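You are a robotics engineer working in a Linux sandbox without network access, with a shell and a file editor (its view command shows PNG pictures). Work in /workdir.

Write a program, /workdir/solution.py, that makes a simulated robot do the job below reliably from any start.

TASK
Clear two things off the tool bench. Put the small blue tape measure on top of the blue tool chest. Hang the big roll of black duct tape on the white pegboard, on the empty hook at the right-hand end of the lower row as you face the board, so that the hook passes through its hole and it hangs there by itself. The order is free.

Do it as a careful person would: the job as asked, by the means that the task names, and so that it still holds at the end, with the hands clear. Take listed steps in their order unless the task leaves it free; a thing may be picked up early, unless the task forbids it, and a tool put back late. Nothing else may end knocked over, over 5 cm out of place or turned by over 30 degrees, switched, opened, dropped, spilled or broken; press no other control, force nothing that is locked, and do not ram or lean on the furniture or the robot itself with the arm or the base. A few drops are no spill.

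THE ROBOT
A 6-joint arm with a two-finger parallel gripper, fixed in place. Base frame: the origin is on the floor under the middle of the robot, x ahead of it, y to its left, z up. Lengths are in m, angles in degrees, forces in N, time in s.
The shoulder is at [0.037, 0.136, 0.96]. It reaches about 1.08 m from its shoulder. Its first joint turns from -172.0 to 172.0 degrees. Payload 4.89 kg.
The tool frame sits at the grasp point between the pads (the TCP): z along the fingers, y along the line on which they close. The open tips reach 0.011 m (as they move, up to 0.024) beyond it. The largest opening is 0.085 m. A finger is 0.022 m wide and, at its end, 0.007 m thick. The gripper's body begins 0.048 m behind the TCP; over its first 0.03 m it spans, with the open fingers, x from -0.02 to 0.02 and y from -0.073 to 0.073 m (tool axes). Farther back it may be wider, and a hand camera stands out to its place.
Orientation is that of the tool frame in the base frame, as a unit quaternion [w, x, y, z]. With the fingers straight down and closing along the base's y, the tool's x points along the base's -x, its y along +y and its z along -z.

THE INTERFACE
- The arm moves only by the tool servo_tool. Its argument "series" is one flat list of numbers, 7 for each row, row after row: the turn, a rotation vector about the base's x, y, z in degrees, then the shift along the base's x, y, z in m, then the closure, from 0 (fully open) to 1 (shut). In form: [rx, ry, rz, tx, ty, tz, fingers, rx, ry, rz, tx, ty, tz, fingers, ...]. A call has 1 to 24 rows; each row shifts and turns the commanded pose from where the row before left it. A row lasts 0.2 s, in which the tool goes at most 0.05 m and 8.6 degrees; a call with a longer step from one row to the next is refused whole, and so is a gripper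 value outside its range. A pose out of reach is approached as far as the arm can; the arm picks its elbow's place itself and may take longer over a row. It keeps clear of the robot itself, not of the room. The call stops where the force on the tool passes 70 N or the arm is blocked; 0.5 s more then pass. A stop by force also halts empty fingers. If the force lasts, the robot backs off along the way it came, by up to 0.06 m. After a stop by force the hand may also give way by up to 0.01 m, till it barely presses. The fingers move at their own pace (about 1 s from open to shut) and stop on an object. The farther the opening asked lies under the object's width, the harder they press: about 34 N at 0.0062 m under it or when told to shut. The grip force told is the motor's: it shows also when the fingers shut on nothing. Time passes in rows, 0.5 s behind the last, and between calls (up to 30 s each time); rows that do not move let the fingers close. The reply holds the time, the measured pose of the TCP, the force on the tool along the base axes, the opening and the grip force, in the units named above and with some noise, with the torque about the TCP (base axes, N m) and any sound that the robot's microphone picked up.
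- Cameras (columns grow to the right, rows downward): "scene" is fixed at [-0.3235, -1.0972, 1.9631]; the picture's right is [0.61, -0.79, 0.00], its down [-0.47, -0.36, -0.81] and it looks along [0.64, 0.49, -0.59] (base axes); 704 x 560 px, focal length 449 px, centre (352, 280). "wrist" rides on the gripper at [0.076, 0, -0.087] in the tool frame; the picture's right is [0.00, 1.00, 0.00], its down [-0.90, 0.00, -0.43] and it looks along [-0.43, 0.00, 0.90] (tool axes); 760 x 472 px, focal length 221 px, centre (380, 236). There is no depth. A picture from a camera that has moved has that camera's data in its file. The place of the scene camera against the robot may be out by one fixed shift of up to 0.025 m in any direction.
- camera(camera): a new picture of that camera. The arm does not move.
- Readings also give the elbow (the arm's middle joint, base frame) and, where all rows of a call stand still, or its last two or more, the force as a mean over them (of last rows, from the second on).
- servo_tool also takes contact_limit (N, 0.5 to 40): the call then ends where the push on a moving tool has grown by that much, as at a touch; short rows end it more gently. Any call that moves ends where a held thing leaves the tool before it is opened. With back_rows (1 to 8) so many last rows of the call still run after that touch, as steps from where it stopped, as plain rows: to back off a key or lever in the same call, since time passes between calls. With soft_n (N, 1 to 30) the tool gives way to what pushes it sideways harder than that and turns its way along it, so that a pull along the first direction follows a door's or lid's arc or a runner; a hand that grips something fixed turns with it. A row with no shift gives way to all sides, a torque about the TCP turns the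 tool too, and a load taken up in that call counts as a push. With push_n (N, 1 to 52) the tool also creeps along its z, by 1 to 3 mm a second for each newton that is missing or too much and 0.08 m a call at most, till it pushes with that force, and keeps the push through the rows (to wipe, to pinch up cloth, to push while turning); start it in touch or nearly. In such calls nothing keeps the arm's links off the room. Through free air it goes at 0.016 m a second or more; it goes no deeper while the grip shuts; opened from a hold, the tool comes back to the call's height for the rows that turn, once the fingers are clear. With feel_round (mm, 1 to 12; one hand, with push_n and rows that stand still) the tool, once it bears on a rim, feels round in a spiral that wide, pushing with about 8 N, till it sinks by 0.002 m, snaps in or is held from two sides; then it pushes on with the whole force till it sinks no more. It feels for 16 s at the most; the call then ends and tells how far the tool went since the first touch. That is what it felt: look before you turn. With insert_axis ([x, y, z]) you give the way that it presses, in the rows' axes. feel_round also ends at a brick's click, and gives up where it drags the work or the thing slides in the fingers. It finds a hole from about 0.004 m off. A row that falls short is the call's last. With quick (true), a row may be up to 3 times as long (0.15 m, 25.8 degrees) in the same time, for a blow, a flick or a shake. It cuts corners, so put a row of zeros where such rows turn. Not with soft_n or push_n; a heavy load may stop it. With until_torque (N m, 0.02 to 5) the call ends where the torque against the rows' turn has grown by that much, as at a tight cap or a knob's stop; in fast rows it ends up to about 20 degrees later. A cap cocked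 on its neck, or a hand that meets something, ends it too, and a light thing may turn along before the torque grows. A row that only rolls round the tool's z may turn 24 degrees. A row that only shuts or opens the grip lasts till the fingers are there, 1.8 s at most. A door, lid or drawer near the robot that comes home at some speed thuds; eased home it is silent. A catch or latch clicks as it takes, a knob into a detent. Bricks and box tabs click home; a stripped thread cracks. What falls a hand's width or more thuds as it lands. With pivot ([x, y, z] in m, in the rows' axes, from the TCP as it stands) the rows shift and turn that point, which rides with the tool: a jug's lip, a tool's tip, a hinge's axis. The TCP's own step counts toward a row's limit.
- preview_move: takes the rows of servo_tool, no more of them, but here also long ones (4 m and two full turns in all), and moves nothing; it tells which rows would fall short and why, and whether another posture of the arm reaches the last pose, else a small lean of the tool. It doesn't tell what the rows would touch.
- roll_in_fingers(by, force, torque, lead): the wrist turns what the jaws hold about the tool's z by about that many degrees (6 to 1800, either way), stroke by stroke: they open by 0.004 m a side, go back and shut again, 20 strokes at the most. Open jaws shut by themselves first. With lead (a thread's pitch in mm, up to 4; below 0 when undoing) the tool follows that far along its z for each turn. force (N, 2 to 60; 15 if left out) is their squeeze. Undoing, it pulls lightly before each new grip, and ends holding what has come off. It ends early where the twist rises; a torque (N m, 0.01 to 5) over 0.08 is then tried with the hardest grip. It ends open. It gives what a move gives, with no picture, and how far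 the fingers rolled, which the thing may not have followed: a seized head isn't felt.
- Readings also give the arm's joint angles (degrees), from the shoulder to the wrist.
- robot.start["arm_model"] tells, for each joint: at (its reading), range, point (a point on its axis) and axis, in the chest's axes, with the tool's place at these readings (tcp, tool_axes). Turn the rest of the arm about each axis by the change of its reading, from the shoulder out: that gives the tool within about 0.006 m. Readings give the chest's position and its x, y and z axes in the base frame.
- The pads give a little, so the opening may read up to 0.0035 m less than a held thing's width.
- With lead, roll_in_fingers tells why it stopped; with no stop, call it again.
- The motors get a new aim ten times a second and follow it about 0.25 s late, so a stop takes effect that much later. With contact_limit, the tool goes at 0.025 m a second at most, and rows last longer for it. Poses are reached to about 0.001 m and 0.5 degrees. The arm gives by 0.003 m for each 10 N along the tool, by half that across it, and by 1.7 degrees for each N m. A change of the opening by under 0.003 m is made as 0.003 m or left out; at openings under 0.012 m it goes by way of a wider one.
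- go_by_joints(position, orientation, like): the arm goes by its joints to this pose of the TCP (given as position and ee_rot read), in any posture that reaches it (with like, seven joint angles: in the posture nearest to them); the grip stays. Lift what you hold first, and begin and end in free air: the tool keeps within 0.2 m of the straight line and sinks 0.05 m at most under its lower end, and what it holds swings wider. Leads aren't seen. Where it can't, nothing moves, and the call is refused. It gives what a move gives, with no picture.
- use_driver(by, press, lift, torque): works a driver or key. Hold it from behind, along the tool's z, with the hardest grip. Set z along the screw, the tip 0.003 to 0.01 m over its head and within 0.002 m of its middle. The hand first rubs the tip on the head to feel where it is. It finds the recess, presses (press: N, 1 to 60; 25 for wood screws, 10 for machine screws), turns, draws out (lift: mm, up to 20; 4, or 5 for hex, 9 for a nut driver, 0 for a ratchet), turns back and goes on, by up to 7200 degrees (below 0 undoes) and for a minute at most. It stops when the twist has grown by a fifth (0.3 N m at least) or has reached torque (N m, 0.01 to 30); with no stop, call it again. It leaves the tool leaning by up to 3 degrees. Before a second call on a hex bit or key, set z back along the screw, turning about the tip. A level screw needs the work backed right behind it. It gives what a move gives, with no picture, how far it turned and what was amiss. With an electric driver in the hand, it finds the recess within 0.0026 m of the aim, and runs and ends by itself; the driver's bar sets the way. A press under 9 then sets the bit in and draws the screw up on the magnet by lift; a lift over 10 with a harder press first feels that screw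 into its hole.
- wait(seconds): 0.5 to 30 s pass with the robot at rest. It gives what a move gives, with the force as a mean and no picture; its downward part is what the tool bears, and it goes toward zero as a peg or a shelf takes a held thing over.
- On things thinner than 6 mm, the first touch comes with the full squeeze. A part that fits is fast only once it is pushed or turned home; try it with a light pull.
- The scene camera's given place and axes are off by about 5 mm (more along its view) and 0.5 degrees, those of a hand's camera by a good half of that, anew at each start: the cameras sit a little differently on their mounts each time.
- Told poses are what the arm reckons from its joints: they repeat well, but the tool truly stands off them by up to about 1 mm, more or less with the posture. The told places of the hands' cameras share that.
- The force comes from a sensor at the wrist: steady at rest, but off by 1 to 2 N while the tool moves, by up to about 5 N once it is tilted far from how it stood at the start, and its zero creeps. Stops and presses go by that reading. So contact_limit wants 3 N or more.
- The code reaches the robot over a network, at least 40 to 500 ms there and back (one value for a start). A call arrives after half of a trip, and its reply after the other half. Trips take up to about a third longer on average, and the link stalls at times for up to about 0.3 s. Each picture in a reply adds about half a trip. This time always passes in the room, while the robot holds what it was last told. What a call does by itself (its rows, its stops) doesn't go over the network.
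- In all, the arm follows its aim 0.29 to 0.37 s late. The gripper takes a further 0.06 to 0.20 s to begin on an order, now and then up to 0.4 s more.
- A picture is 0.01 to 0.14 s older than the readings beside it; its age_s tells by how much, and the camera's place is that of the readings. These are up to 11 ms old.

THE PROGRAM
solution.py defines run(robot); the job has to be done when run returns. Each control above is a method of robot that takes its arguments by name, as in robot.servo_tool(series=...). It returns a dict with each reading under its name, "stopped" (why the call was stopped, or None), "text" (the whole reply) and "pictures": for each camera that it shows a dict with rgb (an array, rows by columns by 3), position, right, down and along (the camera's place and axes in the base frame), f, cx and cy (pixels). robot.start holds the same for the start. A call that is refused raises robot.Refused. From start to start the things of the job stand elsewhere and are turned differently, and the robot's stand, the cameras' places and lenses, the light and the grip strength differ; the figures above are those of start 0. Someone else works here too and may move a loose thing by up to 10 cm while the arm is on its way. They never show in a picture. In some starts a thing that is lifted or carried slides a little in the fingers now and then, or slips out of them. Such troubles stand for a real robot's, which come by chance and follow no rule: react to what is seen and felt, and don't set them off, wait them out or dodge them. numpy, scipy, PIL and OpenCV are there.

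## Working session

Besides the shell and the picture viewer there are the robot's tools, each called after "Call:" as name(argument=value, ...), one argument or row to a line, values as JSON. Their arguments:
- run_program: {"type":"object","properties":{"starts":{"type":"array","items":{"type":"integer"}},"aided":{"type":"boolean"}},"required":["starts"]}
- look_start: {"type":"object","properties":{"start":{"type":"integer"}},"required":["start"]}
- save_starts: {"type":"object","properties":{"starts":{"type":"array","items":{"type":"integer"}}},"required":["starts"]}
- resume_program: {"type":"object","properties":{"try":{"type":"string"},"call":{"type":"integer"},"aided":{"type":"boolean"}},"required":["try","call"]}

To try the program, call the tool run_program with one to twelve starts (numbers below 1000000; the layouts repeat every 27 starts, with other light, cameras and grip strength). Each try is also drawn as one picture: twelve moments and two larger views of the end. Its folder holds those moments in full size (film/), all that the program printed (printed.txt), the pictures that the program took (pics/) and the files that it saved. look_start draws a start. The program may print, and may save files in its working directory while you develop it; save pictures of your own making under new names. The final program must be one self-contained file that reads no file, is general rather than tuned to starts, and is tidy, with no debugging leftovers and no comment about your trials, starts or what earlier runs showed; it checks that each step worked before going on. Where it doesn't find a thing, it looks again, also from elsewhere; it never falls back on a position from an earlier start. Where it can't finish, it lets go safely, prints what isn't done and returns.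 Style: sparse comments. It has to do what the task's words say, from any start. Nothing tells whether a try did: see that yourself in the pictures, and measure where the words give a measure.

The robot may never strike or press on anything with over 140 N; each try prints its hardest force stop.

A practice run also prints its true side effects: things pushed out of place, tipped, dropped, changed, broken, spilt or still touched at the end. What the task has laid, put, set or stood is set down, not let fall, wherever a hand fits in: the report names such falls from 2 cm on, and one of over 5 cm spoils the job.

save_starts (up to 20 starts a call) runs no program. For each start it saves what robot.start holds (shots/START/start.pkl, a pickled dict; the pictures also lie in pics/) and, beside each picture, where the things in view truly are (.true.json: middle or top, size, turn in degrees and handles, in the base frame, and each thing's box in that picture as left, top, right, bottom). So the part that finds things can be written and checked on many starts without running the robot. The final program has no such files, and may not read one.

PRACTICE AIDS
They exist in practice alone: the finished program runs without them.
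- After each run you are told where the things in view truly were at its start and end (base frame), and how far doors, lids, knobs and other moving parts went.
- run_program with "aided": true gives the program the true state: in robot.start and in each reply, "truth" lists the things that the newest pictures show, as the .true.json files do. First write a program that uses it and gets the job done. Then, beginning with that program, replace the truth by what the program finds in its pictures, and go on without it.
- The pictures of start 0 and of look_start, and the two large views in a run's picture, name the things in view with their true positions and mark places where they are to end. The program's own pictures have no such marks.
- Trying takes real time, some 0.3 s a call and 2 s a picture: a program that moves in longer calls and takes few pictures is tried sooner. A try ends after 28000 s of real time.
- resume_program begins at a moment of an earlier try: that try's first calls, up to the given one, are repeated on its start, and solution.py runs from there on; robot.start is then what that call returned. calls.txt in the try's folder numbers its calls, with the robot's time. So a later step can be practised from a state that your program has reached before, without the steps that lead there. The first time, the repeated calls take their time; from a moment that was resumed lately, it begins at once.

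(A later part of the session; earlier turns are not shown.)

Call:
run_program(
  starts=[300,301,302,303,304,305,306,307,308,309,310,311],
)

```text
start 300: the program ran to its end; ended at 243 s after 136 calls; force stops 0; side effects: none; picture: runs/018_start300/film.png
truly, at the start (base frame, m): tape measure middle [0.499, -0.216, 0.853], turned 67.0 degrees; tool chest top top [0.265, -0.845, 1.17], turned -135.0 degrees; duct tape middle [0.283, -0.283, 0.844], turned 45.0 degrees; bottom right pegboard hook top [0.568, -0.735, 1.603], turned -135.0 degrees
truly, at the end (base frame, m): tape measure middle [0.349, -0.653, 1.203], turned 8.0 degrees; tool chest top top [0.265, -0.845, 1.17], turned -135.0 degrees; duct tape middle [0.575, -0.742, 1.567], turned 48.0 degrees; bottom right pegboard hook top [0.568, -0.735, 1.603], turned -135.0 degrees
truly, parts that move: battery charger amps knob turns from 0 (shut) to 270 (open) degrees: 0 at the start, 0 to 0 on the way, 0 at the end; battery charger volts knob turns from 0 (shut) to 270 (open) degrees: 0 at the start, 0 to 0 on the way, 0 at the end; third right seal cabinet drawer slides from 0 (shut) to 125 (open) mm: 0 at the start, 0 to 0 on the way, 0 at the end; second right seal cabinet drawer slides from 0 (shut) to 125 (open) mm: 0 at the start, 0 to 0 on the way, 0 at the end; bottom right seal cabinet drawer slides from 0 (shut) to 125 (open) mm: 0 at the start, 0 to 0 on the way, 0 at the end; top tool chest drawer slides from 0 (shut) to 215 (open) mm: 0 at the start, 0 to 0 on the way, 0 at the end; top third seal cabinet drawer slides from 0 (shut) to 125 (open) mm: 0 at the start, 0 to 0 on the way, 0 at the end; second third seal cabinet drawer slides from 0 (shut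) to 125 (open) mm: 0 at the start, 0 to 0 on the way, 0 at the end
hang_roll: the fingers met something on the way down
hang_roll: it slipped out of the fingers
hang_roll: it slipped out of the fingers
place_measure: it slipped out of the fingers
place_measure: the arm fell short of its aim
place_measure: the tape measure was not found
Done.

start 301: the program ran to its end; ended at 174 s after 72 calls; force stops 0; side effects: none; picture: runs/018_start301/film.png
truly, at the start (base frame, m): tape measure middle [0.417, 0.437, 0.853], turned 28.0 degrees; tool chest top top [0.785, -0.36, 1.17], turned -90.0 degrees; duct tape middle [0.4, 0.05, 0.844], turned 90.0 degrees; bottom right pegboard hook top [0.921, -0.068, 1.603], turned -90.0 degrees; battery charger amps knob middle [0.731, 0.108, 0.898], turned to 0.0 degrees (shut 0.0, open 270.0); battery charger volts knob middle [0.731, 0.193, 0.898], turned to 0.0 degrees (shut 0.0, open 270.0); battery charger middle [0.821, 0.15, 0.905], turned -90.0 degrees
truly, at the end (base frame, m): tape measure middle [0.73, -0.174, 1.203], turned 83.0 degrees; tool chest top top [0.785, -0.36, 1.17], turned -90.0 degrees; duct tape middle [0.932, -0.068, 1.567], turned -101.0 degrees; bottom right pegboard hook top [0.921, -0.068, 1.603], turned -90.0 degrees
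truly, parts that move: battery charger amps knob turns from 0 (shut) to 270 (open) degrees: 0 at the start, 0 to 0 on the way, 0 at the end; battery charger volts knob turns from 0 (shut) to 270 (open) degrees: 0 at the start, 0 to 0 on the way, 0 at the end; third right seal cabinet drawer slides from 0 (shut) to 125 (open) mm: 0 at the start, 0 to 0 on the way, 0 at the end; second right seal cabinet drawer slides from 0 (shut) to 125 (open) mm: 0 at the start, 0 to 0 on the way, 0 at the end; third third seal cabinet drawer slides from 0 (shut) to 125 (open) mm: 0 at the start, 0 to 0 on the way, 0 at the end; bottom right seal cabinet drawer slides from 0 (shut) to 125 (open) mm: 0 at the start, 0 to 0 on the way, 0 at the end; second third seal cabinet drawer slides from 0 (shut) to 125 (open) mm: 0 at the start, 0 to 0 on the way, 0 at the end; bottom third seal cabinet drawer slides from 0 (shut) to 125 (open) mm: 0 at the start, 0 to 0 on the way, 0 at the end
Done.

start 302: the program ran to its end; ended at 152 s after 72 calls; force stops 0; side effects: none; picture: runs/018_start302/film.png
truly, at the start (base frame, m): tape measure middle [0.487, -0.284, 0.853], turned 37.0 degrees; tool chest top top [0.301, -0.81, 1.17], turned -135.0 degrees; duct tape middle [0.318, -0.247, 0.844], turned 45.0 degrees; bottom right pegboard hook top [0.603, -0.7, 1.603], turned -135.0 degrees
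truly, at the end (base frame, m): tape measure middle [0.401, -0.626, 1.203], turned 39.0 degrees; tool chest top top [0.301, -0.81, 1.17], turned -135.0 degrees; duct tape middle [0.612, -0.708, 1.567], turned 129.0 degrees; bottom right pegboard hook top [0.603, -0.7, 1.603], turned -135.0 degrees
truly, parts that move: battery charger amps knob turns from 0 (shut) to 270 (open) degrees: 0 at the start, 0 to 0 on the way, 0 at the end; battery charger volts knob turns from 0 (shut) to 270 (open) degrees: 0 at the start, 0 to 0 on the way, 0 at the end; third right seal cabinet drawer slides from 0 (shut) to 125 (open) mm: 0 at the start, 0 to 0 on the way, 0 at the end; second right seal cabinet drawer slides from 0 (shut) to 125 (open) mm: 0 at the start, 0 to 0 on the way, 0 at the end; bottom right seal cabinet drawer slides from 0 (shut) to 125 (open) mm: 0 at the start, 0 to 0 on the way, 0 at the end; top right seal cabinet drawer slides from 0 (shut) to 125 (open) mm: 0 at the start, 0 to 0 on the way, 0 at the end; battery charger power button slides from 0 (shut) to 2 (open) mm: -0 at the start, -0 to -0 on the way, -0 at the end; top tool chest drawer slides from 0 (shut) to 215 (open) mm: 0 at the start, 0 to 0 on the way, 0 at the end
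Done.

start 303: the program ran to its end; ended at 125 s after 72 calls; force stops 0; side effects: none; picture: runs/018_start303/film.png
truly, at the start (base frame, m): tape measure middle [0.614, -0.246, 0.853], turned -134.0 degrees; tool chest top top [0.265, -0.845, 1.17], turned -135.0 degrees; duct tape middle [0.283, -0.283, 0.844], turned 45.0 degrees; bottom right pegboard hook top [0.568, -0.735, 1.603], turned -135.0 degrees
truly, at the end (base frame, m): tape measure middle [0.367, -0.651, 1.203], turned -135.0 degrees; tool chest top top [0.265, -0.845, 1.17], turned -135.0 degrees; duct tape middle [0.575, -0.743, 1.567], turned 84.0 degrees; bottom right pegboard hook top [0.568, -0.735, 1.603], turned -135.0 degrees
truly, parts that move: battery charger amps knob turns from 0 (shut) to 270 (open) degrees: 0 at the start, 0 to 0 on the way, 0 at the end; battery charger volts knob turns from 0 (shut) to 270 (open) degrees: 0 at the start, 0 to 0 on the way, 0 at the end; third right seal cabinet drawer slides from 0 (shut) to 125 (open) mm: 0 at the start, 0 to 0 on the way, 0 at the end; second right seal cabinet drawer slides from 0 (shut) to 125 (open) mm: 0 at the start, 0 to 0 on the way, 0 at the end; bottom right seal cabinet drawer slides from 0 (shut) to 125 (open) mm: 0 at the start, 0 to 0 on the way, 0 at the end; third third seal cabinet drawer slides from 0 (shut) to 125 (open) mm: 0 at the start, 0 to 0 on the way, 0 at the end; second third seal cabinet drawer slides from 0 (shut) to 125 (open) mm: 0 at the start, 0 to 0 on the way, 0 at the end; bottom third seal cabinet drawer slides from 0 (shut) to 125 (open) mm: 0 at the start, 0 to 0 on the way, 0 at the end
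Done.

start 304: the program ran to its end; ended at 142 s after 72 calls; force stops 0; side effects: none; picture: runs/018_start304/film.png
truly, at the start (base frame, m): tape measure middle [0.57, 0.218, 0.853], turned -157.0 degrees; tool chest top top [0.785, -0.41, 1.17], turned -90.0 degrees; duct tape middle [0.4, 0.0, 0.844], turned 90.0 degrees; bottom right pegboard hook top [0.921, -0.118, 1.603], turned -90.0 degrees; battery charger amps knob middle [0.731, 0.058, 0.898], turned to 0.0 degrees (shut 0.0, open 270.0); battery charger volts knob middle [0.731, 0.143, 0.898], turned to 0.0 degrees (shut 0.0, open 270.0)
truly, at the end (base frame, m): tape measure middle [0.758, -0.246, 1.203], turned -93.0 degrees; tool chest top top [0.785, -0.41, 1.17], turned -90.0 degrees; duct tape middle [0.931, -0.118, 1.568], turned -155.0 degrees; bottom right pegboard hook top [0.921, -0.118, 1.603], turned -90.0 degrees
truly, parts that move: battery charger amps knob turns from 0 (shut) to 270 (open) degrees: 0 at the start, 0 to 0 on the way, 0 at the end; battery charger volts knob turns from 0 (shut) to 270 (open) degrees: 0 at the start, 0 to 0 on the way, 0 at the end; third right seal cabinet drawer slides from 0 (shut) to 125 (open) mm: 0 at the start, 0 to 0 on the way, 0 at the end; second right seal cabinet drawer slides from 0 (shut) to 125 (open) mm: 0 at the start, 0 to 0 on the way, 0 at the end; bottom right seal cabinet drawer slides from 0 (shut) to 125 (open) mm: 0 at the start, 0 to 0 on the way, 0 at the end; third third seal cabinet drawer slides from 0 (shut) to 125 (open) mm: 0 at the start, 0 to 0 on the way, 0 at the end; second third seal cabinet drawer slides from 0 (shut) to 125 (open) mm: 0 at the start, 0 to 0 on the way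, 0 at the end; bottom third seal cabinet drawer slides from 0 (shut) to 125 (open) mm: 0 at the start, 0 to 0 on the way, 0 at the end
Done.

start 305: the program ran to its end; ended at 146 s after 72 calls; force stops 0; side effects: none; picture: runs/018_start305/film.png
truly, at the start (base frame, m): tape measure middle [0.546, -0.134, 0.853], turned 162.0 degrees; tool chest top top [0.301, -0.81, 1.17], turned -135.0 degrees; duct tape middle [0.318, -0.247, 0.844], turned 45.0 degrees; bottom right pegboard hook top [0.603, -0.7, 1.603], turned -135.0 degrees
truly, at the end (base frame, m): tape measure middle [0.403, -0.622, 1.203], turned -135.0 degrees; tool chest top top [0.301, -0.81, 1.17], turned -135.0 degrees; duct tape middle [0.611, -0.708, 1.567], turned 109.0 degrees; bottom right pegboard hook top [0.603, -0.7, 1.603], turned -135.0 degrees
truly, parts that move: battery charger amps knob turns from 0 (shut) to 270 (open) degrees: 0 at the start, 0 to 0 on the way, 0 at the end; battery charger volts knob turns from 0 (shut) to 270 (open) degrees: 0 at the start, 0 to 0 on the way, 0 at the end; third right seal cabinet drawer slides from 0 (shut) to 125 (open) mm: 0 at the start, 0 to 0 on the way, 0 at the end; second right seal cabinet drawer slides from 0 (shut) to 125 (open) mm: 0 at the start, 0 to 0 on the way, 0 at the end; bottom right seal cabinet drawer slides from 0 (shut) to 125 (open) mm: 0 at the start, 0 to 0 on the way, 0 at the end; top right seal cabinet drawer slides from 0 (shut) to 125 (open) mm: 0 at the start, 0 to 0 on the way, 0 at the end; third third seal cabinet drawer slides from 0 (shut) to 125 (open) mm: 0 at the start, 0 to 0 on the way, 0 at the end; second third seal cabinet drawer slides from 0 (shut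) to 125 (open) mm: 0 at the start, 0 to 0 on the way, 0 at the end
Done.

start 306: the program ran to its end; ended at 194 s after 90 calls; force stops 0; side effects: none; picture: runs/018_start306/film.png
truly, at the start (base frame, m): tape measure middle [0.594, -0.108, 0.853], turned 56.0 degrees; tool chest top top [0.301, -0.81, 1.17], turned -135.0 degrees; duct tape middle [0.318, -0.247, 0.844], turned 45.0 degrees; bottom right pegboard hook top [0.603, -0.7, 1.603], turned -135.0 degrees
truly, at the end (base frame, m): tape measure middle [0.401, -0.628, 1.203], turned 44.0 degrees; tool chest top top [0.301, -0.81, 1.17], turned -135.0 degrees; duct tape middle [0.611, -0.707, 1.567], turned -148.0 degrees; bottom right pegboard hook top [0.603, -0.7, 1.603], turned -135.0 degrees
truly, parts that move: battery charger amps knob turns from 0 (shut) to 270 (open) degrees: 0 at the start, 0 to 0 on the way, 0 at the end; battery charger volts knob turns from 0 (shut) to 270 (open) degrees: 0 at the start, 0 to 0 on the way, 0 at the end; third right seal cabinet drawer slides from 0 (shut) to 125 (open) mm: 0 at the start, 0 to 0 on the way, 0 at the end; second right seal cabinet drawer slides from 0 (shut) to 125 (open) mm: 0 at the start, 0 to 0 on the way, 0 at the end; bottom right seal cabinet drawer slides from 0 (shut) to 125 (open) mm: 0 at the start, 0 to 0 on the way, 0 at the end; top right seal cabinet drawer slides from 0 (shut) to 125 (open) mm: 0 at the start, 0 to 0 on the way, 0 at the end; third third seal cabinet drawer slides from 0 (shut) to 125 (open) mm: 0 at the start, 0 to 0 on the way, 0 at the end; second third seal cabinet drawer slides from 0 (shut) to 125 (open) mm: 0 at the start, 0 to 0 on the way, 0 at the end
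place_measure: it slipped out of the fingers
Done.

start 307: the program ran to its end; ended at 203 s after 103 calls; force stops 0; side effects: none; picture: runs/018_start307/film.png
truly, at the start (base frame, m): tape measure middle [0.367, -0.105, 0.853], turned 69.0 degrees; tool chest top top [0.301, -0.81, 1.17], turned -135.0 degrees; duct tape middle [0.318, -0.247, 0.844], turned 45.0 degrees; bottom right pegboard hook top [0.603, -0.7, 1.603], turned -135.0 degrees
truly, at the end (base frame, m): tape measure middle [0.408, -0.618, 1.186], turned 21.0 degrees; tool chest top top [0.301, -0.81, 1.17], turned -135.0 degrees; duct tape middle [0.61, -0.705, 1.567], turned -150.0 degrees; bottom right pegboard hook top [0.603, -0.7, 1.603], turned -135.0 degrees
truly, parts that move: battery charger amps knob turns from 0 (shut) to 270 (open) degrees: 0 at the start, 0 to 0 on the way, 0 at the end; battery charger volts knob turns from 0 (shut) to 270 (open) degrees: 0 at the start, 0 to 0 on the way, 0 at the end; battery charger power button slides from 0 (shut) to 2 (open) mm: -0 at the start, -0 to -0 on the way, -0 at the end; tool bench top drawer slides from 0 (shut) to 360 (open) mm: 0 at the start, 0 to 0 on the way, 0 at the end; top tool chest drawer slides from 0 (shut) to 215 (open) mm: 0 at the start, 0 to 0 on the way, 0 at the end; second tool chest drawer slides from 0 (shut) to 215 (open) mm: 0 at the start, 0 to 0 on the way, 0 at the end; third tool chest drawer slides from 0 (shut) to 215 (open) mm: 0 at the start, 0 to 0 on the way, 0 at the end; bottom tool chest drawer slides from 0 (shut) to 215 (open) mm: 0 at the start, 0 to 0 on the way, 0 at the end
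place_measure: it slipped out of the fingers
place_measure: it slipped out of the fingers
Done.

start 308: the program ran to its end; ended at 161 s after 72 calls; force stops 0; side effects: none; picture: runs/018_start308/film.png
truly, at the start (base frame, m): tape measure middle [0.639, -0.165, 0.853], turned 103.0 degrees; tool chest top top [0.336, -0.774, 1.17], turned -135.0 degrees; duct tape middle [0.354, -0.212, 0.844], turned 45.0 degrees; bottom right pegboard hook top [0.638, -0.664, 1.603], turned -135.0 degrees
truly, at the end (base frame, m): tape measure middle [0.431, -0.593, 1.203], turned 24.0 degrees; tool chest top top [0.336, -0.774, 1.17], turned -135.0 degrees; duct tape middle [0.646, -0.671, 1.568], turned 145.0 degrees; bottom right pegboard hook top [0.638, -0.664, 1.603], turned -135.0 degrees
truly, parts that move: battery charger amps knob turns from 0 (shut) to 270 (open) degrees: 0 at the start, 0 to 0 on the way, 0 at the end; battery charger volts knob turns from 0 (shut) to 270 (open) degrees: 0 at the start, 0 to 0 on the way, 0 at the end; third right seal cabinet drawer slides from 0 (shut) to 125 (open) mm: 0 at the start, 0 to 0 on the way, 0 at the end; second right seal cabinet drawer slides from 0 (shut) to 125 (open) mm: 0 at the start, 0 to 0 on the way, 0 at the end; bottom right seal cabinet drawer slides from 0 (shut) to 125 (open) mm: 0 at the start, 0 to 0 on the way, 0 at the end; top right seal cabinet drawer slides from 0 (shut) to 125 (open) mm: 0 at the start, 0 to 0 on the way, 0 at the end; third third seal cabinet drawer slides from 0 (shut) to 125 (open) mm: 0 at the start, 0 to 0 on the way, 0 at the end; second third seal cabinet drawer slides from 0 (shut) to 125 (open) mm: 0 at the start, 0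 to 0 on the way, 0 at the end
Done.

start 309: the program ran to its end; ended at 133 s after 72 calls; force stops 0; side effects: none; picture: runs/018_start309/film.png
truly, at the start (base frame, m): tape measure middle [0.563, 0.032, 0.853], turned 17.0 degrees; tool chest top top [0.785, -0.36, 1.17], turned -90.0 degrees; duct tape middle [0.4, 0.05, 0.844], turned 90.0 degrees; bottom right pegboard hook top [0.921, -0.068, 1.603], turned -90.0 degrees; battery charger amps knob middle [0.731, 0.108, 0.898], turned to 0.0 degrees (shut 0.0, open 270.0); battery charger volts knob middle [0.731, 0.193, 0.898], turned to 0.0 degrees (shut 0.0, open 270.0)
truly, at the end (base frame, m): tape measure middle [0.768, -0.201, 1.203], turned -5.0 degrees; tool chest top top [0.785, -0.36, 1.17], turned -90.0 degrees; duct tape middle [0.933, -0.068, 1.567], turned -101.0 degrees; bottom right pegboard hook top [0.921, -0.068, 1.603], turned -90.0 degrees
truly, parts that move: battery charger amps knob turns from 0 (shut) to 270 (open) degrees: 0 at the start, 0 to 0 on the way, 0 at the end; battery charger volts knob turns from 0 (shut) to 270 (open) degrees: 0 at the start, 0 to 0 on the way, 0 at the end; third tool chest drawer slides from 0 (shut) to 215 (open) mm: 0 at the start, 0 to 0 on the way, 0 at the end; bottom tool chest drawer slides from 0 (shut) to 215 (open) mm: 0 at the start, 0 to 0 on the way, 0 at the end; second tool chest drawer slides from 0 (shut) to 215 (open) mm: 0 at the start, 0 to 0 on the way, 0 at the end; battery charger power button slides from 0 (shut) to 2 (open) mm: -0 at the start, -0 to -0 on the way, -0 at the end; top tool chest drawer slides from 0 (shut) to 215 (open) mm: 0 at the start, 0 to 0 on the way, 0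 at the end
Done.

start 310: the program ran to its end; ended at 178 s after 88 calls; force stops 0; side effects: none; picture: runs/018_start310/film.png
truly, at the start (base frame, m): tape measure middle [0.498, 0.041, 0.853], turned -156.0 degrees; tool chest top top [0.301, -0.81, 1.17], turned -135.0 degrees; duct tape middle [0.318, -0.247, 0.844], turned 45.0 degrees; bottom right pegboard hook top [0.603, -0.7, 1.603], turned -135.0 degrees
truly, at the end (base frame, m): tape measure middle [0.4, -0.622, 1.203], turned -138.0 degrees; tool chest top top [0.301, -0.81, 1.17], turned -135.0 degrees; duct tape middle [0.611, -0.709, 1.567], turned 59.0 degrees; bottom right pegboard hook top [0.603, -0.7, 1.603], turned -135.0 degrees
truly, parts that move: battery charger amps knob turns from 0 (shut) to 270 (open) degrees: 0 at the start, 0 to 0 on the way, 0 at the end; battery charger volts knob turns from 0 (shut) to 270 (open) degrees: 0 at the start, 0 to 0 on the way, 0 at the end; top tool chest drawer slides from 0 (shut) to 215 (open) mm: 0 at the start, 0 to 0 on the way, 0 at the end; second tool chest drawer slides from 0 (shut) to 215 (open) mm: 0 at the start, 0 to 0 on the way, 0 at the end; third tool chest drawer slides from 0 (shut) to 215 (open) mm: 0 at the start, 0 to 0 on the way, 0 at the end; bottom tool chest drawer slides from 0 (shut) to 215 (open) mm: 0 at the start, 0 to 0 on the way, 0 at the end
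place_measure: it slipped out of the fingers
Done.

start 311: the program ran to its end; ended at 153 s after 73 calls; force stops 0; side effects: none; picture: runs/018_start311/film.png
truly, at the start (base frame, m): tape measure middle [0.373, -0.134, 0.853], turned -156.0 degrees; tool chest top top [0.301, -0.81, 1.17], turned -135.0 degrees; duct tape middle [0.318, -0.247, 0.844], turned 45.0 degrees; bottom right pegboard hook top [0.603, -0.7, 1.603], turned -135.0 degrees
truly, at the end (base frame, m): tape measure middle [0.396, -0.675, 1.203], turned -132.0 degrees; tool chest top top [0.301, -0.81, 1.17], turned -135.0 degrees; duct tape middle [0.611, -0.708, 1.567], turned -140.0 degrees; bottom right pegboard hook top [0.603, -0.7, 1.603], turned -135.0 degrees
truly, parts that move: battery charger amps knob turns from 0 (shut) to 270 (open) degrees: 0 at the start, 0 to 0 on the way, 0 at the end; battery charger volts knob turns from 0 (shut) to 270 (open) degrees: 0 at the start, 0 to 0 on the way, 0 at the end; battery charger power button slides from 0 (shut) to 2 (open) mm: -0 at the start, -0 to -0 on the way, -0 at the end; top tool chest drawer slides from 0 (shut) to 215 (open) mm: 0 at the start, 0 to 0 on the way, 0 at the end; second tool chest drawer slides from 0 (shut) to 215 (open) mm: 0 at the start, 0 to 0 on the way, 0 at the end; third tool chest drawer slides from 0 (shut) to 215 (open) mm: 0 at the start, 0 to 0 on the way, 0 at the end; bottom tool chest drawer slides from 0 (shut) to 215 (open) mm: 0 at the start, 0 to 0 on the way, 0 at the end
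Done.
```

```bash
cd /workdir; tail -42 runs/018_start300/calls.txt | grep -v preview | tr '\n' ';'; ls runs/018_start300/pics | grep png | tr '\n' ' '; ls runs/018_start300/film
```

```text
96 173.7 s servo_tool;97 173.8 s camera;98 176.6 s servo_tool;99 180.9 s servo_tool;100 181.1 s camera;101 184.5 s servo_tool;102 186.9 s servo_tool;104 191.0 s servo_tool;106 195.6 s servo_tool;107 197.8 s servo_tool;108 199.7 s servo_tool;109 200.7 s servo_tool;111 205.4 s servo_tool;112 205.5 s camera;114 208.9 s servo_tool;115 209.1 s camera;117 213.9 s servo_tool;118 214.0 s camera;120 217.6 s servo_tool;121 217.8 s camera;123 222.4 s servo_tool;124 222.5 s camera;126 231.2 s servo_tool;127 231.3 s camera;132 237.7 s servo_tool;133 240.3 s servo_tool;134 240.4 s camera;136 243.2 s servo_tool;000_scene.png 000_wrist.png 002_scene.png 006_wrist.png 009_wrist.png 013_wrist.png 017_wrist.png 020_wrist.png 024_wrist.png 029_wrist.png 033_wrist.png 043_wrist.png 047_wrist.png 051_wrist.png 063_wrist.png 067_wrist.png 071_wrist.png 083_wrist.png 087_wrist.png 090_wrist.png 099_wrist.png 105_wrist.png 110_wrist.png 115_wrist.png 119_wrist.png 123_wrist.png 137_wrist.png 140_wrist.png 143_wrist.png 147_wrist.png 150_wrist.png 154_wrist.png 161_wrist.png 00_0s.png
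01_18s.png
02_30s.png
03_51s.png
04_74s.png
05_88s.png
06_109s.png
07_124s.png
08_152s.png
09_181s.png
10_205s.png
11_243s.png
```

View /workdir/runs/018_start300/film.png

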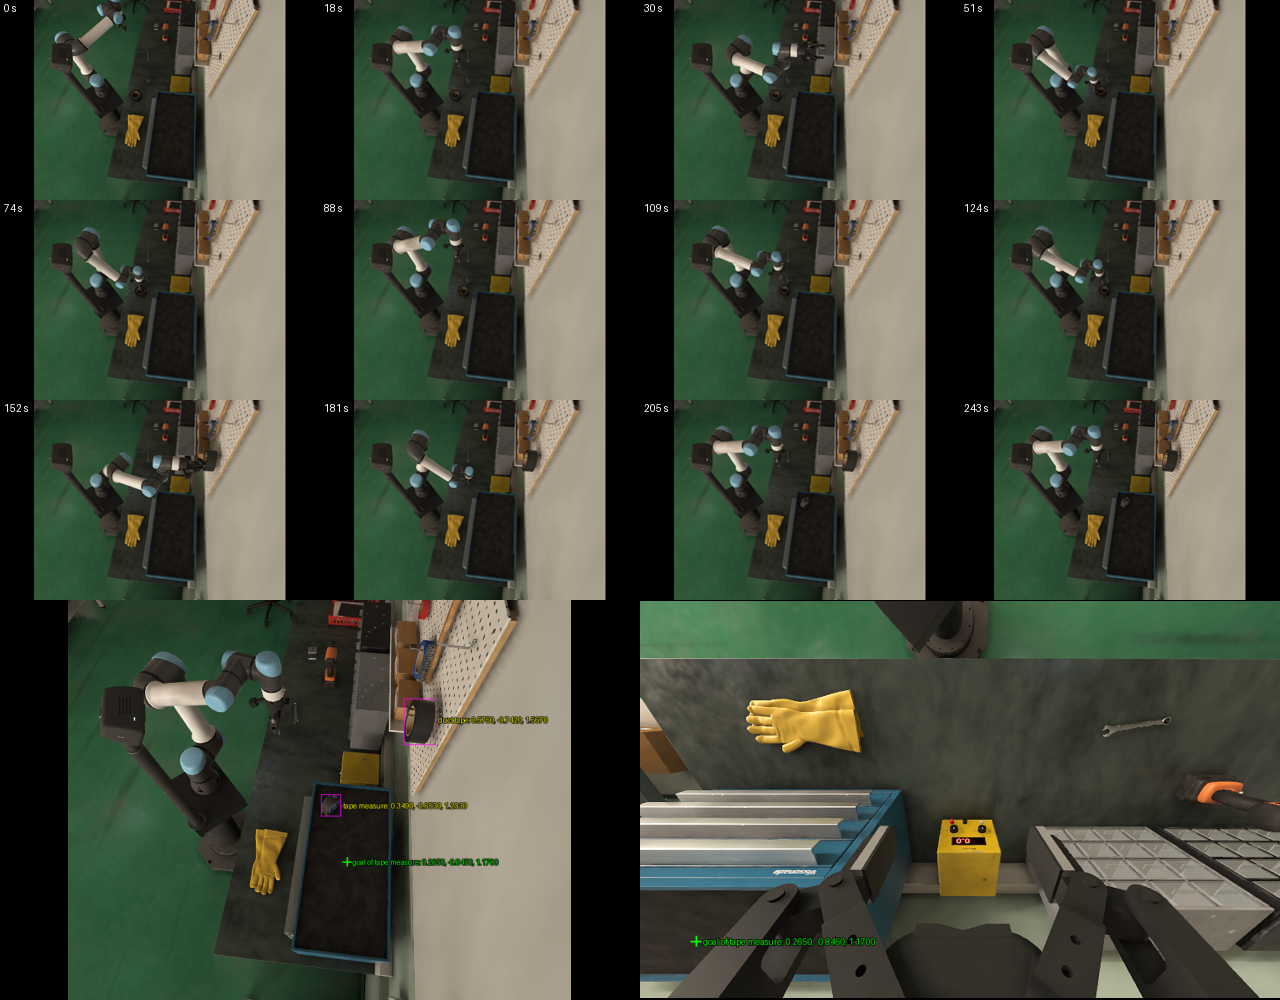

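```bash
cd /workdir && wc -l solution.py && cat src/*.py | diff - solution.py && echo same && ls src dev && cat solution.py | sed -n 1,480p
```

```text
935 solution.py
same
dev:
24_measure_old.txt
aided_solution_v1.py
aided_tail.py
build.sh
chest_look.py
exp1.py
load.py
m1.py
reach.py
res.py
spy_tail.py
summ.py
t1.py
t10.py
t11.py
t12.py
t13.py
t14.py
t15.py
t16.py
t17.py
t18.py
t19.py
t2.py
t20.py
t21.py
t3.py
t4.py
t5.py
t5b.py
t6.py
t7.py
t8.py
t9.py
tail_ends.py
tail_noscene.py
tail_prev.py
util.py

src:
00_head.py
10_view.py
20_room.py
21_chest.py
22_hook.py
23_roll.py
24_measure.py
30_kin.py
40_arm.py
50_things.py
60_job.py
"""Hang the duct tape on the pegboard hook and put the tape measure on the tool chest."""
from dataclasses import dataclass
from itertools import combinations, product

import cv2
import numpy as np
from scipy.ndimage import map_coordinates
from scipy.optimize import least_squares, minimize
from scipy.spatial.transform import Rotation

UP = np.array([0.0, 0.0, 1.0])

# Dimensions of the furniture and of the things (m).
BENCH_Z = 0.82
CHEST_Z, CHEST_WALL = 1.17, 0.012
MAT_LENGTH, MAT_WIDTH = 0.57, 0.27
ROLL_RADIUS, CORE_RADIUS, ROLL_WIDTH = 0.0575, 0.0415, 0.048
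ROLL_GRIP = 0.0212
GRIP_RADIUS = ROLL_RADIUS - ROLL_GRIP / 2
MEASURE_LENGTH, MEASURE_WIDTH, MEASURE_HEIGHT = 0.07, 0.033, 0.067
PLATE_WIDTH, PLATE_HEIGHT = 0.036, 0.027
# The hook's twin prongs, out from the board and up from the middle of its plate.
PRONG_BEND, PRONG_TIP = 0.0835, (0.092, 0.0127)
# The roll's axis lies HANG_DROP under prongs that touch the top of its hole.
HANG_DROP, HANG_HEIGHT = 0.0344, -0.041
# Boxes to keep out of, from the middle of the chest: toward the wall, to the left, up from the floor.
FITTINGS = {"chest": ((-0.175, -0.305, 0), (1, 0.305, 1.18)),
            "charger": ((-0.06, 0.41, 0), (1, 0.61, 1.0)),
            "cabinet": ((-0.025, 0.72, 0), (1, 3, 1.12)),
            "drill": ((-0.21, 1.17, 0), (1, 3, 1.1)),
            "wall": ((0.09, -3, 0), (1, 3, 3))}

MAX_GAP = 0.085
CARRY_Z = CHEST_Z + 0.11
GRIP_DEPTHS = 0.014, 0.008, 0.002, -0.002
ATTEMPTS = 12
BROWN, BLUE, ANY = range(3)


class Setback(Exception):
    """A step did not work; the thing is looked for and tried again."""


class NotFound(Setback):
    """Something is out of sight or out of reach from everywhere."""


def unit(v):
    return v / np.linalg.norm(v)


def heading(angle):
    return np.array([np.cos(angle), np.sin(angle), 0.0])


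def level(point, z):
    return np.array([point[0], point[1], z])


def turn(axis, angle):
    return cv2.Rodrigues(np.asarray(axis, float) * angle)[0]


def rotvec(matrix):
    return Rotation.from_matrix(matrix).as_rotvec()


def frame(z, x):
    z = unit(z)
    x = unit(x - z * (x @ z))
    return np.column_stack([x, np.cross(z, x), z])


def placed(spheres, pose):
    return np.c_[pose[0] + spheres[:, :3] @ pose[1].T, spheres[:, 3]]


def plane_grid(origin, across, down, half_width, half_height, step):
    a = np.arange(-round(half_width / step), round(half_width / step) + 1) * step
    d = np.arange(-round(half_height / step), round(half_height / step) + 1) * step
    return origin + a[None, :, None] * across + d[:, None, None] * down


class View:
    """A picture with its camera."""

    def __init__(self, picture, on_hand):
        self.rgb = np.asarray(picture["rgb"], np.float32)
        self.eye = np.array(picture["position"], float)
        self.axes = np.array([unit(np.array(picture[k], float)) for k in ("right", "down", "along")])
        self.focal, self.middle = picture["f"], np.array([picture["cx"], picture["cy"]], float)
        self.bright = np.log(self.rgb.mean(2) + 8)
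        rows, cols = np.indices(self.bright.shape)
        below = rows - self.middle[1] - 0.14 * self.focal
        hand = (below > 0) & (np.abs(cols - self.middle[0]) < 0.5 * self.focal + 1.6 * below)
        self.clear = (~(hand & on_hand)).astype(np.float32)

    def tints(self):
        """Red and blue against green, as logarithms."""
        shades = np.log(cv2.GaussianBlur(self.rgb, (0, 0), 0.7) + 8)
        return shades[..., ::2] - shades[..., 1:2]

    def project(self, points):
        local = (points - self.eye) @ self.axes.T
        pixels = self.middle + self.focal * local[..., :2] / np.maximum(local[..., 2:], 1e-3)
        return np.where(local[..., 2:] > 0.01, pixels, -1e4)

    def rays(self, pixels):
        flat = (pixels - self.middle) / self.focal
        return flat @ self.axes[:2] + self.axes[2]

    def on_plane(self, pixels, point, normal):
        rays = self.rays(pixels)
        return self.eye + rays * (((point - self.eye) @ normal) / (rays @ normal))[..., None]

    def sample(self, image, points):
        """The image's values at a 2-D grid of points in space; 0 outside the picture."""
        pixels = np.clip(self.project(points), -1e4, 1e4).astype(np.float32)
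        return cv2.remap(np.asarray(image, np.float32), pixels, None, cv2.INTER_LINEAR)


class Room:
    """Axes at the middle of the chest's top: toward the wall, to the left, up from the floor."""

    def __init__(self, chest, inward):
        self.origin = level(chest, 0)
        self.inward, self.left = inward, np.cross(UP, inward)
        self.axes = np.array([self.inward, self.left, UP])
        self.down = frame(-UP, -inward)
        self.facing = frame(inward, -self.left)
        self.home = self.point(-0.30, 0.48, CARRY_Z), self.down
        self.loose = {}

    def point(self, inward, left, z):
        return self.origin + np.array([inward, left, z]) @ self.axes

    def local(self, points):
        return (points - self.origin) @ self.axes.T

    def level_grid(self, middle, half_length, half_depth):
        return plane_grid(middle, self.left, self.inward, half_length, half_depth, 0.0025)

    def outlooks(self, *places):
        """Poses at (inward, left, z) with the hand tipped so many degrees from down toward the wall."""
        return [(self.point(*place), turn(self.left, -np.radians(tip)) @ self.down) for *place, tip in places]

    def bench_outlooks(self):
        return self.outlooks((-0.3, 0.48, CARRY_Z, 0), (-0.3, 0.8, 1.2, 0), (-0.36, 0.2, CARRY_Z, -10),
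                             (-0.18, 0.52, 1.2, 0), (-0.36, 0.55, 1.1, -10), (-0.36, -0.05, CARRY_Z, -10))

    def chest_outlooks(self):
        return self.outlooks((-0.22, 0.36, 1.42, 28), (-0.12, 0.3, 1.42, 15), (-0.1, 0.12, 1.4, 10))

    def clearance(self, spheres):
        """Least distance from spheres (x, y, z, radius) to the fittings and the loose things."""
        low, high = np.array(list(FITTINGS.values())).transpose(1, 0, 2)
        centres = self.local(spheres[:, :3])[:, None]
        outside = np.maximum(low - centres, centres - high)
        distances = [np.linalg.norm(np.maximum(outside, 0), axis=2) + np.minimum(outside.max(2), 0)]
        for thing in self.loose.values():
            distances.append(np.linalg.norm(spheres[:, None, :3] - thing[:, :3], axis=2) - thing[:, 3])
        return (np.hstack(distances) - spheres[:, 3:]).min()


def match_chest(view, around, reach, angles, step):
    """(score, middle, direction across) of the best fit of the chest's dark mat in its blue rim."""
    red, blue = view.rgb[..., 0], view.rgb[..., 2]
    blueness = np.clip(((blue - red) / (blue + red + 10) - 0.07) / 0.15, 0, 1)
    darkness = (1 - blueness) * np.clip((np.log(130) - view.bright) / 0.3, 0, 1)
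    half = np.array([MAT_LENGTH, MAT_WIDTH]) / 2
    beyond = (np.abs(plane_grid(np.zeros(2), *np.eye(2), *(half + CHEST_WALL), step)) - half).max(2)
    parts = [(blueness, beyond > 0), (darkness, (beyond <= 0) & (beyond > -CHEST_WALL)), (darkness, beyond < 0)]
    fits = []
    for across in map(heading, angles):
        grid = plane_grid(level(around, CHEST_Z), np.cross(UP, across), across,
                          *(half + CHEST_WALL + reach), step)
        score = np.prod([cv2.matchTemplate(view.sample(image, grid), np.float32(part / part.sum()), cv2.TM_CCORR)
                         for image, part in parts], axis=0)
        row, col = np.unravel_index(score.argmax(), score.shape)
        fits.append((score[row, col], grid[row + len(beyond) // 2, col + beyond.shape[1] // 2], across))
    return max(fits, key=lambda fit: fit[0])


def find_chest(view, around, reach):
    """The room's axes from the chest's top, or None."""
    _, middle, across = match_chest(view, around, reach, np.radians(np.arange(0, 180, 3)), 0.012)
    angles = np.arctan2(across[1], across[0]) + np.radians(np.arange(-3, 3.1, 0.25))
    score, middle, across = match_chest(view, middle, 0.03, angles, 0.003)
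    return Room(middle, across * np.sign(across @ middle)) if score > 0.3 else None


def board_depth(views, room, around, reach, half_size):
    """The point behind `around` where the pegboard's holes coincide in the views, and how well they do."""
    holes = [cv2.GaussianBlur(v.bright, (0, 0), 1) - cv2.GaussianBlur(v.bright, (0, 0), 4) for v in views]

    def agreement(point):
        grid = plane_grid(point, -room.left, -UP, half_size, half_size, half_size / 75)
        seen = np.prod([v.sample(v.clear, grid) for v in views], axis=0)
        patches = [unit((v.sample(image, grid) * seen).ravel() + 1e-9) for v, image in zip(views, holes)]
        return np.mean([a @ b for a, b in combinations(patches, 2)])

    points = around + np.linspace(-reach, reach, 61)[:, None] * room.inward
    scores = [agreement(point) for point in points]
    return points[np.argmax(scores)], max(scores)


def find_plate(views, room, around, reach, half_size):
    """The middle of the right-most bare hook plate on the pegboard, or None."""
    middle, agreement = board_depth(views, room, around, reach, half_size)
    if agreement < 0.25:
        return None
    step = half_size / 150
    grid = plane_grid(middle, -room.left, -UP, half_size, half_size, step)
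    total = count = 0
    for view in views:
        seen = view.sample(view.clear, grid) > 0.99
        bright = view.sample(view.bright, grid)
        total += seen * np.clip((np.percentile(bright[seen], 70) - bright - 0.1) / 0.3, 0, 1)
        count += seen
    dark = np.float32(np.where(count > 1, total / np.maximum(count, 1), 0.5))
    cols, rows = (2 * round(size / step / 2) + 1 for size in (PLATE_WIDTH, PLATE_HEIGHT))
    patch = cv2.blur(dark, (cols, rows))
    beside = [np.roll(patch, shift, (0, 1)) for shift in ((rows, 0), (-rows, 0), (0, cols), (0, -cols))]
    peaks = (patch - np.max(beside, axis=0) > 0.45) & (patch == cv2.dilate(patch, np.ones((rows, cols), np.uint8)))
    return min(grid[peaks], key=lambda point: point @ room.left, default=None)


def spokes(axis, count):
    angles = np.arange(count) * 2 * np.pi / count
    return np.c_[np.cos(angles), np.sin(angles)] @ frame(axis, np.eye(3)[np.abs(axis).argmin()])[:, :2].T


def spot_ring(view, grid, axis, least):
    """The point of a plane grid that looks most like the middle of the roll's face, or None."""
    red, _, blue = np.log(view.rgb + 8).transpose(2, 0, 1)
    score, directions = 0, spokes(axis, 24)
    for spoke in directions:
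        core, tape = grid + spoke * (CORE_RADIUS - 0.002), grid + spoke * (CORE_RADIUS + 0.008)
        brighter = view.sample(red, core) - view.sample(red, tape)
        warmer = view.sample(red - blue, core) - view.sample(red - blue, tape)
        in_sight = view.sample(np.ones_like(red), tape)
        score += in_sight * np.clip(np.minimum(brighter / 0.4, warmer / 0.12), -1, 1) / len(directions)
    return grid.reshape(-1, 3)[score.argmax()] if score.max() > least else None


def fit_ring(view, middle, axis):
    """Middle and axis of the roll's face, from the edge between card core and tape near a guess, or None."""
    red, _, blue = np.log(cv2.GaussianBlur(view.rgb, (0, 0), 0.7) + 8).transpose(2, 0, 1)
    start, basis = middle, frame(axis, spokes(axis, 1)[0])

    def pose(x):
        return start + basis @ x[:3], unit(basis @ [x[3], x[4], 1])

    def misfit(x, edges):
        middle, axis = pose(x)
        off = np.linalg.norm(view.on_plane(edges, middle, axis) - middle, axis=1) - CORE_RADIUS
        return np.r_[off / 0.0004, x[2] / 0.02, x[3:] / 0.5]

    x = np.zeros(5)
    for width in (0.012, 0.008, 0.004, 0.003):
        middle, axis = pose(x)
        radii = CORE_RADIUS + np.arange(-width - 0.002, width + 0.002, 0.00025)
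        fan = middle + spokes(axis, 90)[:, None] * radii[:, None]
        drop, cooling = (p[:, :-12] - p[:, 12:] for p in (view.sample(red, fan), view.sample(red - blue, fan)))
        strength = cv2.blur(drop * (cooling > 0.05) * view.sample(np.ones_like(red), fan)[:, 12:], (7, 1))
        good = strength.max(1) > 0.3
        if good.sum() < 25:
            return None
        edges = view.project(fan[np.arange(len(fan)), strength.argmax(1) + 6][good])
        x = least_squares(misfit, x, loss="cauchy", f_scale=width / 0.003, x_scale=[1, 1, 1, 25, 25], args=(edges,)).x
    return pose(x) if (np.abs(misfit(x, edges)[:-3]) < 2.5).sum() >= 30 else None


def measure_model():
    """Points, normals and colours of equal patches on a standing tape measure's surface."""
    half_length, half_height, step, patches = MEASURE_LENGTH / 2, MEASURE_HEIGHT / 2, 0.004, []
    button = np.array([0.019, 0, 0.031])
    arch = [np.array([np.cos(a), 0, np.sin(a)]) for a in np.arange(0, np.pi, step / half_length)]
    rim = [(normal * [half_length, 0, half_height], normal) for normal in arch]
    for along, side in product(np.arange(-half_height + step / 2, 0, step), (-1, 1)):
        rim += [([side * half_length, 0, along], [side, 0, 0]), ([side * along, 0, -half_height], [0, 0, -1])]
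    for (point, normal), y in product(rim, np.arange(-3, 4) * step):
        point = np.add(point, [0, y, 0])
        raised = np.linalg.norm((point - button) * [1, 1.3, 1]) < 0.0105
        patches.append((*(point + raised * 0.003 * np.array(normal)), *normal, BLUE if raised else BROWN))
    for x, z, side in product(np.arange(-8.5, 9) * step, np.arange(-8, 9) * step, (-1, 1)):
        if z < 0 or np.hypot(x / half_length, z / half_height) < 1:
            clip, label = abs(x) < 0.012 and z > -0.021, abs(x) < 0.02 and abs(z) < 0.013
            colour = BROWN if np.hypot(x, z) > 0.0275 else ANY if (clip if side > 0 else label) else BLUE
            y = side * (MEASURE_WIDTH / 2 + (-0.002 if colour == BROWN else 0.001))
            patches.append((x, y, z, 0, side, 0, colour))
    patches = np.array(patches)
    return patches[:, :3], patches[:, 3:6], patches[:, 6].astype(int)


class MeasureFinder:
    """Compares poses of the tape measure with a picture, by its colours against the bench's tint."""

    points, normals, colours = measure_model()
    # The ways it can rest, on its rim or on a side, and how high it then is.
    rests = ([(turn([0, 1, 0], spin), MEASURE_HEIGHT) for spin in np.radians([0, 98, -98, 150, -150])]
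             + [(turn([1, 0, 0], roll), MEASURE_WIDTH) for roll in np.radians([90, -90])])

    def __init__(self, view, tint):
        self.view = view
        warm, blue = (view.tints() - tint).transpose(2, 0, 1)
        self.blue = np.clip(np.minimum(blue - 0.17, blue + warm - 0.14) / 0.08, -1, 1) * 0.5 + 0.5
        brown = np.clip(np.minimum((warm - 0.085) / 0.04, (0.11 - np.abs(blue + 0.01)) / 0.04), -1, 1) * 0.5 + 0.5
        either = np.maximum(brown, self.blue)
        self.evidence = np.array([brown + either - 1, 2 * self.blue + either - 1, 0.5 * either])

    def compare(self, centres, rotations, every=1):
        """For each pose the support by the picture, the most it could be, and the share of its blue that shows."""
        turned, colours = rotations.swapaxes(-1, -2), self.colours[::every]
        points = centres[..., None, :] + self.points[::every] @ turned
        sight = self.view.eye - points
        facing = np.maximum((self.normals[::every] @ turned * sight).sum(-1), 0)
        area = facing / np.linalg.norm(sight, axis=-1) ** 3
        cols, rows = np.moveaxis(self.view.project(points), -1, 0)
        found = map_coordinates(self.evidence, [np.broadcast_to(colours, rows.shape), rows, cols], order=1)
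        blue, most = area * (colours == BLUE), area.sum(-1)
        sliver = 0.03 * most
        return (area * found).sum(-1), most, ((blue * (found > 0.5)).sum(-1) + sliver) / (blue.sum(-1) + sliver)

    def refine(self, centre, rotation):
        """(quality, centre, rotation) of the best pose reached by a level shift and turn."""
        def pose(x):
            return centre + level(x, 0), turn(UP, 25 * x[2]) @ rotation

        x = minimize(lambda x: -self.compare(*pose(x))[0], np.zeros(3), method="Nelder-Mead",
                     options=dict(initial_simplex=0.004 * np.eye(4, 3), xatol=2e-4, fatol=np.inf)).x
        support, most, blue = self.compare(*pose(x))
        return min(support / most, 2 * blue), *pose(x)

    def near(self, point, floor):
        """The best fit on a surface at this height, within a few centimetres of the point."""
        fits = []
        for rest, height in self.rests:
            middle = self.view.on_plane(self.view.project(point), UP * (floor + height / 2), UP)
            centres = plane_grid(middle, *np.eye(3)[:2], 0.04, 0.04, 0.008).reshape(-1, 1, 3)
            rotations = np.array([turn(UP, yaw) @ rest for yaw in np.arange(18) * np.pi / 9])
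            support = self.compare(centres, rotations, every=5)[0]
            if support.max() > 0:
                spot, yaw = np.unravel_index(support.argmax(), support.shape)
                _, centre, _ = self.refine(centres[spot, 0], rotations[yaw])
                fits += [self.refine(centre, rotations[yaw])
                         for yaw in np.argsort(self.compare(centre[None], rotations)[0])[-2:]]
        return max(fits, key=lambda fit: self.compare(*fit[1:])[0], default=[0])

    def search(self, grid, floor):
        """The pose that fits best at any small blue spot over a level grid, or None."""
        spots = np.uint8(self.view.sample(self.blue * self.view.clear, grid) > 0.5)
        _, _, stats, middles = cv2.connectedComponentsWithStats(cv2.dilate(spots, np.ones((5, 5), np.uint8)))
        small = stats[1:, 2:4].max(1) * np.linalg.norm(grid[0, 1] - grid[0, 0]) < 0.13
        fits = [self.near(grid[round(row), round(col)], floor) for col, row in middles[1:][small]]
        quality, *pose = max(fits, key=lambda fit: fit[0], default=[0])
        return pose if quality > 0.4 else None


class Kinematics:
    def __init__(self, start):
        model = start["arm_model"]
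        axes, origin = np.array(start["chest axes"]), np.array(start["chest position"])
        self.used = [i for i, (low, high) in enumerate(model["range"]) if high > low]
        self.home = np.radians(model["at"])[self.used]
        self.limits = np.radians(model["range"])[self.used]
        self.points = origin + np.array(model["point"])[self.used] @ axes
        self.axes = np.array([unit(a) for a in np.array(model["axis"])[self.used] @ axes])
        self.tcp = origin + np.array(model["tcp"]) @ axes
        self.tool = (np.array(model["tool_axes"]) @ axes).T

    def forward(self, joints):
        rot, shift = np.eye(3), np.zeros(3)
        points, axes = np.empty((6, 3)), np.empty((6, 3))
        for i, angle in enumerate(joints - self.home):
            points[i], axes[i] = rot @ self.points[i] + shift, rot @ self.axes[i]
            step = turn(axes[i], angle)
            rot, shift = step @ rot, step @ (shift - points[i]) + points[i]
        return rot @ self.tcp + shift, rot @ self.tool, points, axes

    def inverse(self, position, rotation, joints):
        """The solution nearest to the given joints, or None."""
        for _ in range(25):
            tcp, tool, points, axes = self.forward(joints)
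            error = np.r_[position - tcp, 0.3 * cv2.Rodrigues(rotation @ tool.T)[0].ravel()]
            if error @ error < 1e-8:
                return joints
            jacobian = np.hstack([np.cross(axes, tcp - points), 0.3 * axes]).T
            step = np.linalg.solve(jacobian.T @ jacobian + 1e-5 * np.eye(6), jacobian.T @ error)
            joints = joints + step * min(1.0, 0.4 / np.abs(step).max())
        return None

    def margin(self, joints):
        """How far (rad) the joints are from their ends and from the wrist's singularity."""
        ends = np.minimum(joints - self.limits[:, 0], self.limits[:, 1] - joints)
        return min(ends.min(), abs(joints[4]) - 0.2)


def pose_between(start, end, spin, share):
    (p0, r0), (p1, r1) = start, end
    return p0 + share * (p1 - p0), turn(rotvec(r1 @ r0.T), share) @ r0 @ turn(UP, share * spin)


def steps(poses):
    return [(*np.degrees(rotvec(r1 @ r0.T)), *(p1 - p0)) for (p0, r0), (p1, r1) in zip(poses, poses[1:])]


def backed_off(pose, distance):
    return pose[0] - distance * pose[1][:, 2], pose[1]


def angle_between(first, second):
    return np.linalg.norm(rotvec(second @ first.T))


@dataclass
class Leg:
    """A straight move, with the extra roll that keeps the last joint in range and the joints on the way."""
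    start: tuple
    end: tuple
    spin: float
    joints: np.ndarray


class Arm:
    def __init__(self, robot):
        self.robot, self.kinematics = robot, Kinematics(robot.start)
        self.room = None
        self.closure = 0.0
        self.load = None
        self.read(robot.start)

    def read(self, reply):
        w, x, y, z = reply["ee_rot"]
        self.position = np.array(reply["position"], float)
        self.rotation = Rotation.from_quat([x, y, z, w]).as_matrix()
        self.joints = np.radians(reply["joint angles"])[self.kinematics.used]
        self.gap = reply["finger_gap"]

    @property
    def pose(self):
        return self.position, self.rotation

    @property
    def holding(self):
        return self.load is not None

    def is_at(self, pose, distance, degrees):
        return (np.linalg.norm(pose[0] - self.position) < distance
                and angle_between(self.rotation, pose[1]) < np.radians(degrees))

    def look(self, camera="wrist"):
        return View(self.robot.camera(camera=camera)["pictures"][camera], camera == "wrist")

    def clearance(self, joints):
        tcp, tool, points, _ = self.kinematics.forward(joints)
        side = self.gap / 2
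        hand = [(0, 0, z, 0.047) for z in (-0.1, -0.15, -0.2, -0.26)] + [(0.076, 0, -0.1, 0.03)]
        for s in (-1, 1):
            hand += [(0, s * (side + 0.006), 0.005, 0.012), (0, s * (side + 0.01), -0.025, 0.018),
                     (0, s * 0.05, -0.065, 0.025)]
        hand = np.vstack([hand, self.load]) if self.holding else np.array(hand)
        links = [points[4], points[3], (3 * points[3] + points[2]) / 4, (points[3] + points[2]) / 2]
        return self.room.clearance(np.vstack([placed(hand, (tcp, tool)), np.c_[links, np.full(4, 0.065)]]))

    def plan(self, *poses):
        """The legs through these poses, or None if the joints can't follow."""
        legs, start, joints = [], self.pose, self.joints
        for end in poses:
            count = 2 + int(max(np.linalg.norm(end[0] - start[0]) / 0.05, angle_between(start[1], end[1]) / 0.3))
            path = [joints]
            for share in np.linspace(0, 1, count)[1:]:
                path.append(self.kinematics.inverse(*pose_between(start, end, 0, share), path[-1]))
                if path[-1] is None:
                    return None
            path = np.array(path)
            spin = -2 * np.pi * np.round(path[-1, 5] / (2 * np.pi))
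            path[:, 5] += np.linspace(0, spin, count)
            if min(map(self.kinematics.margin, path[1:])) < 0.03:
                return None
```

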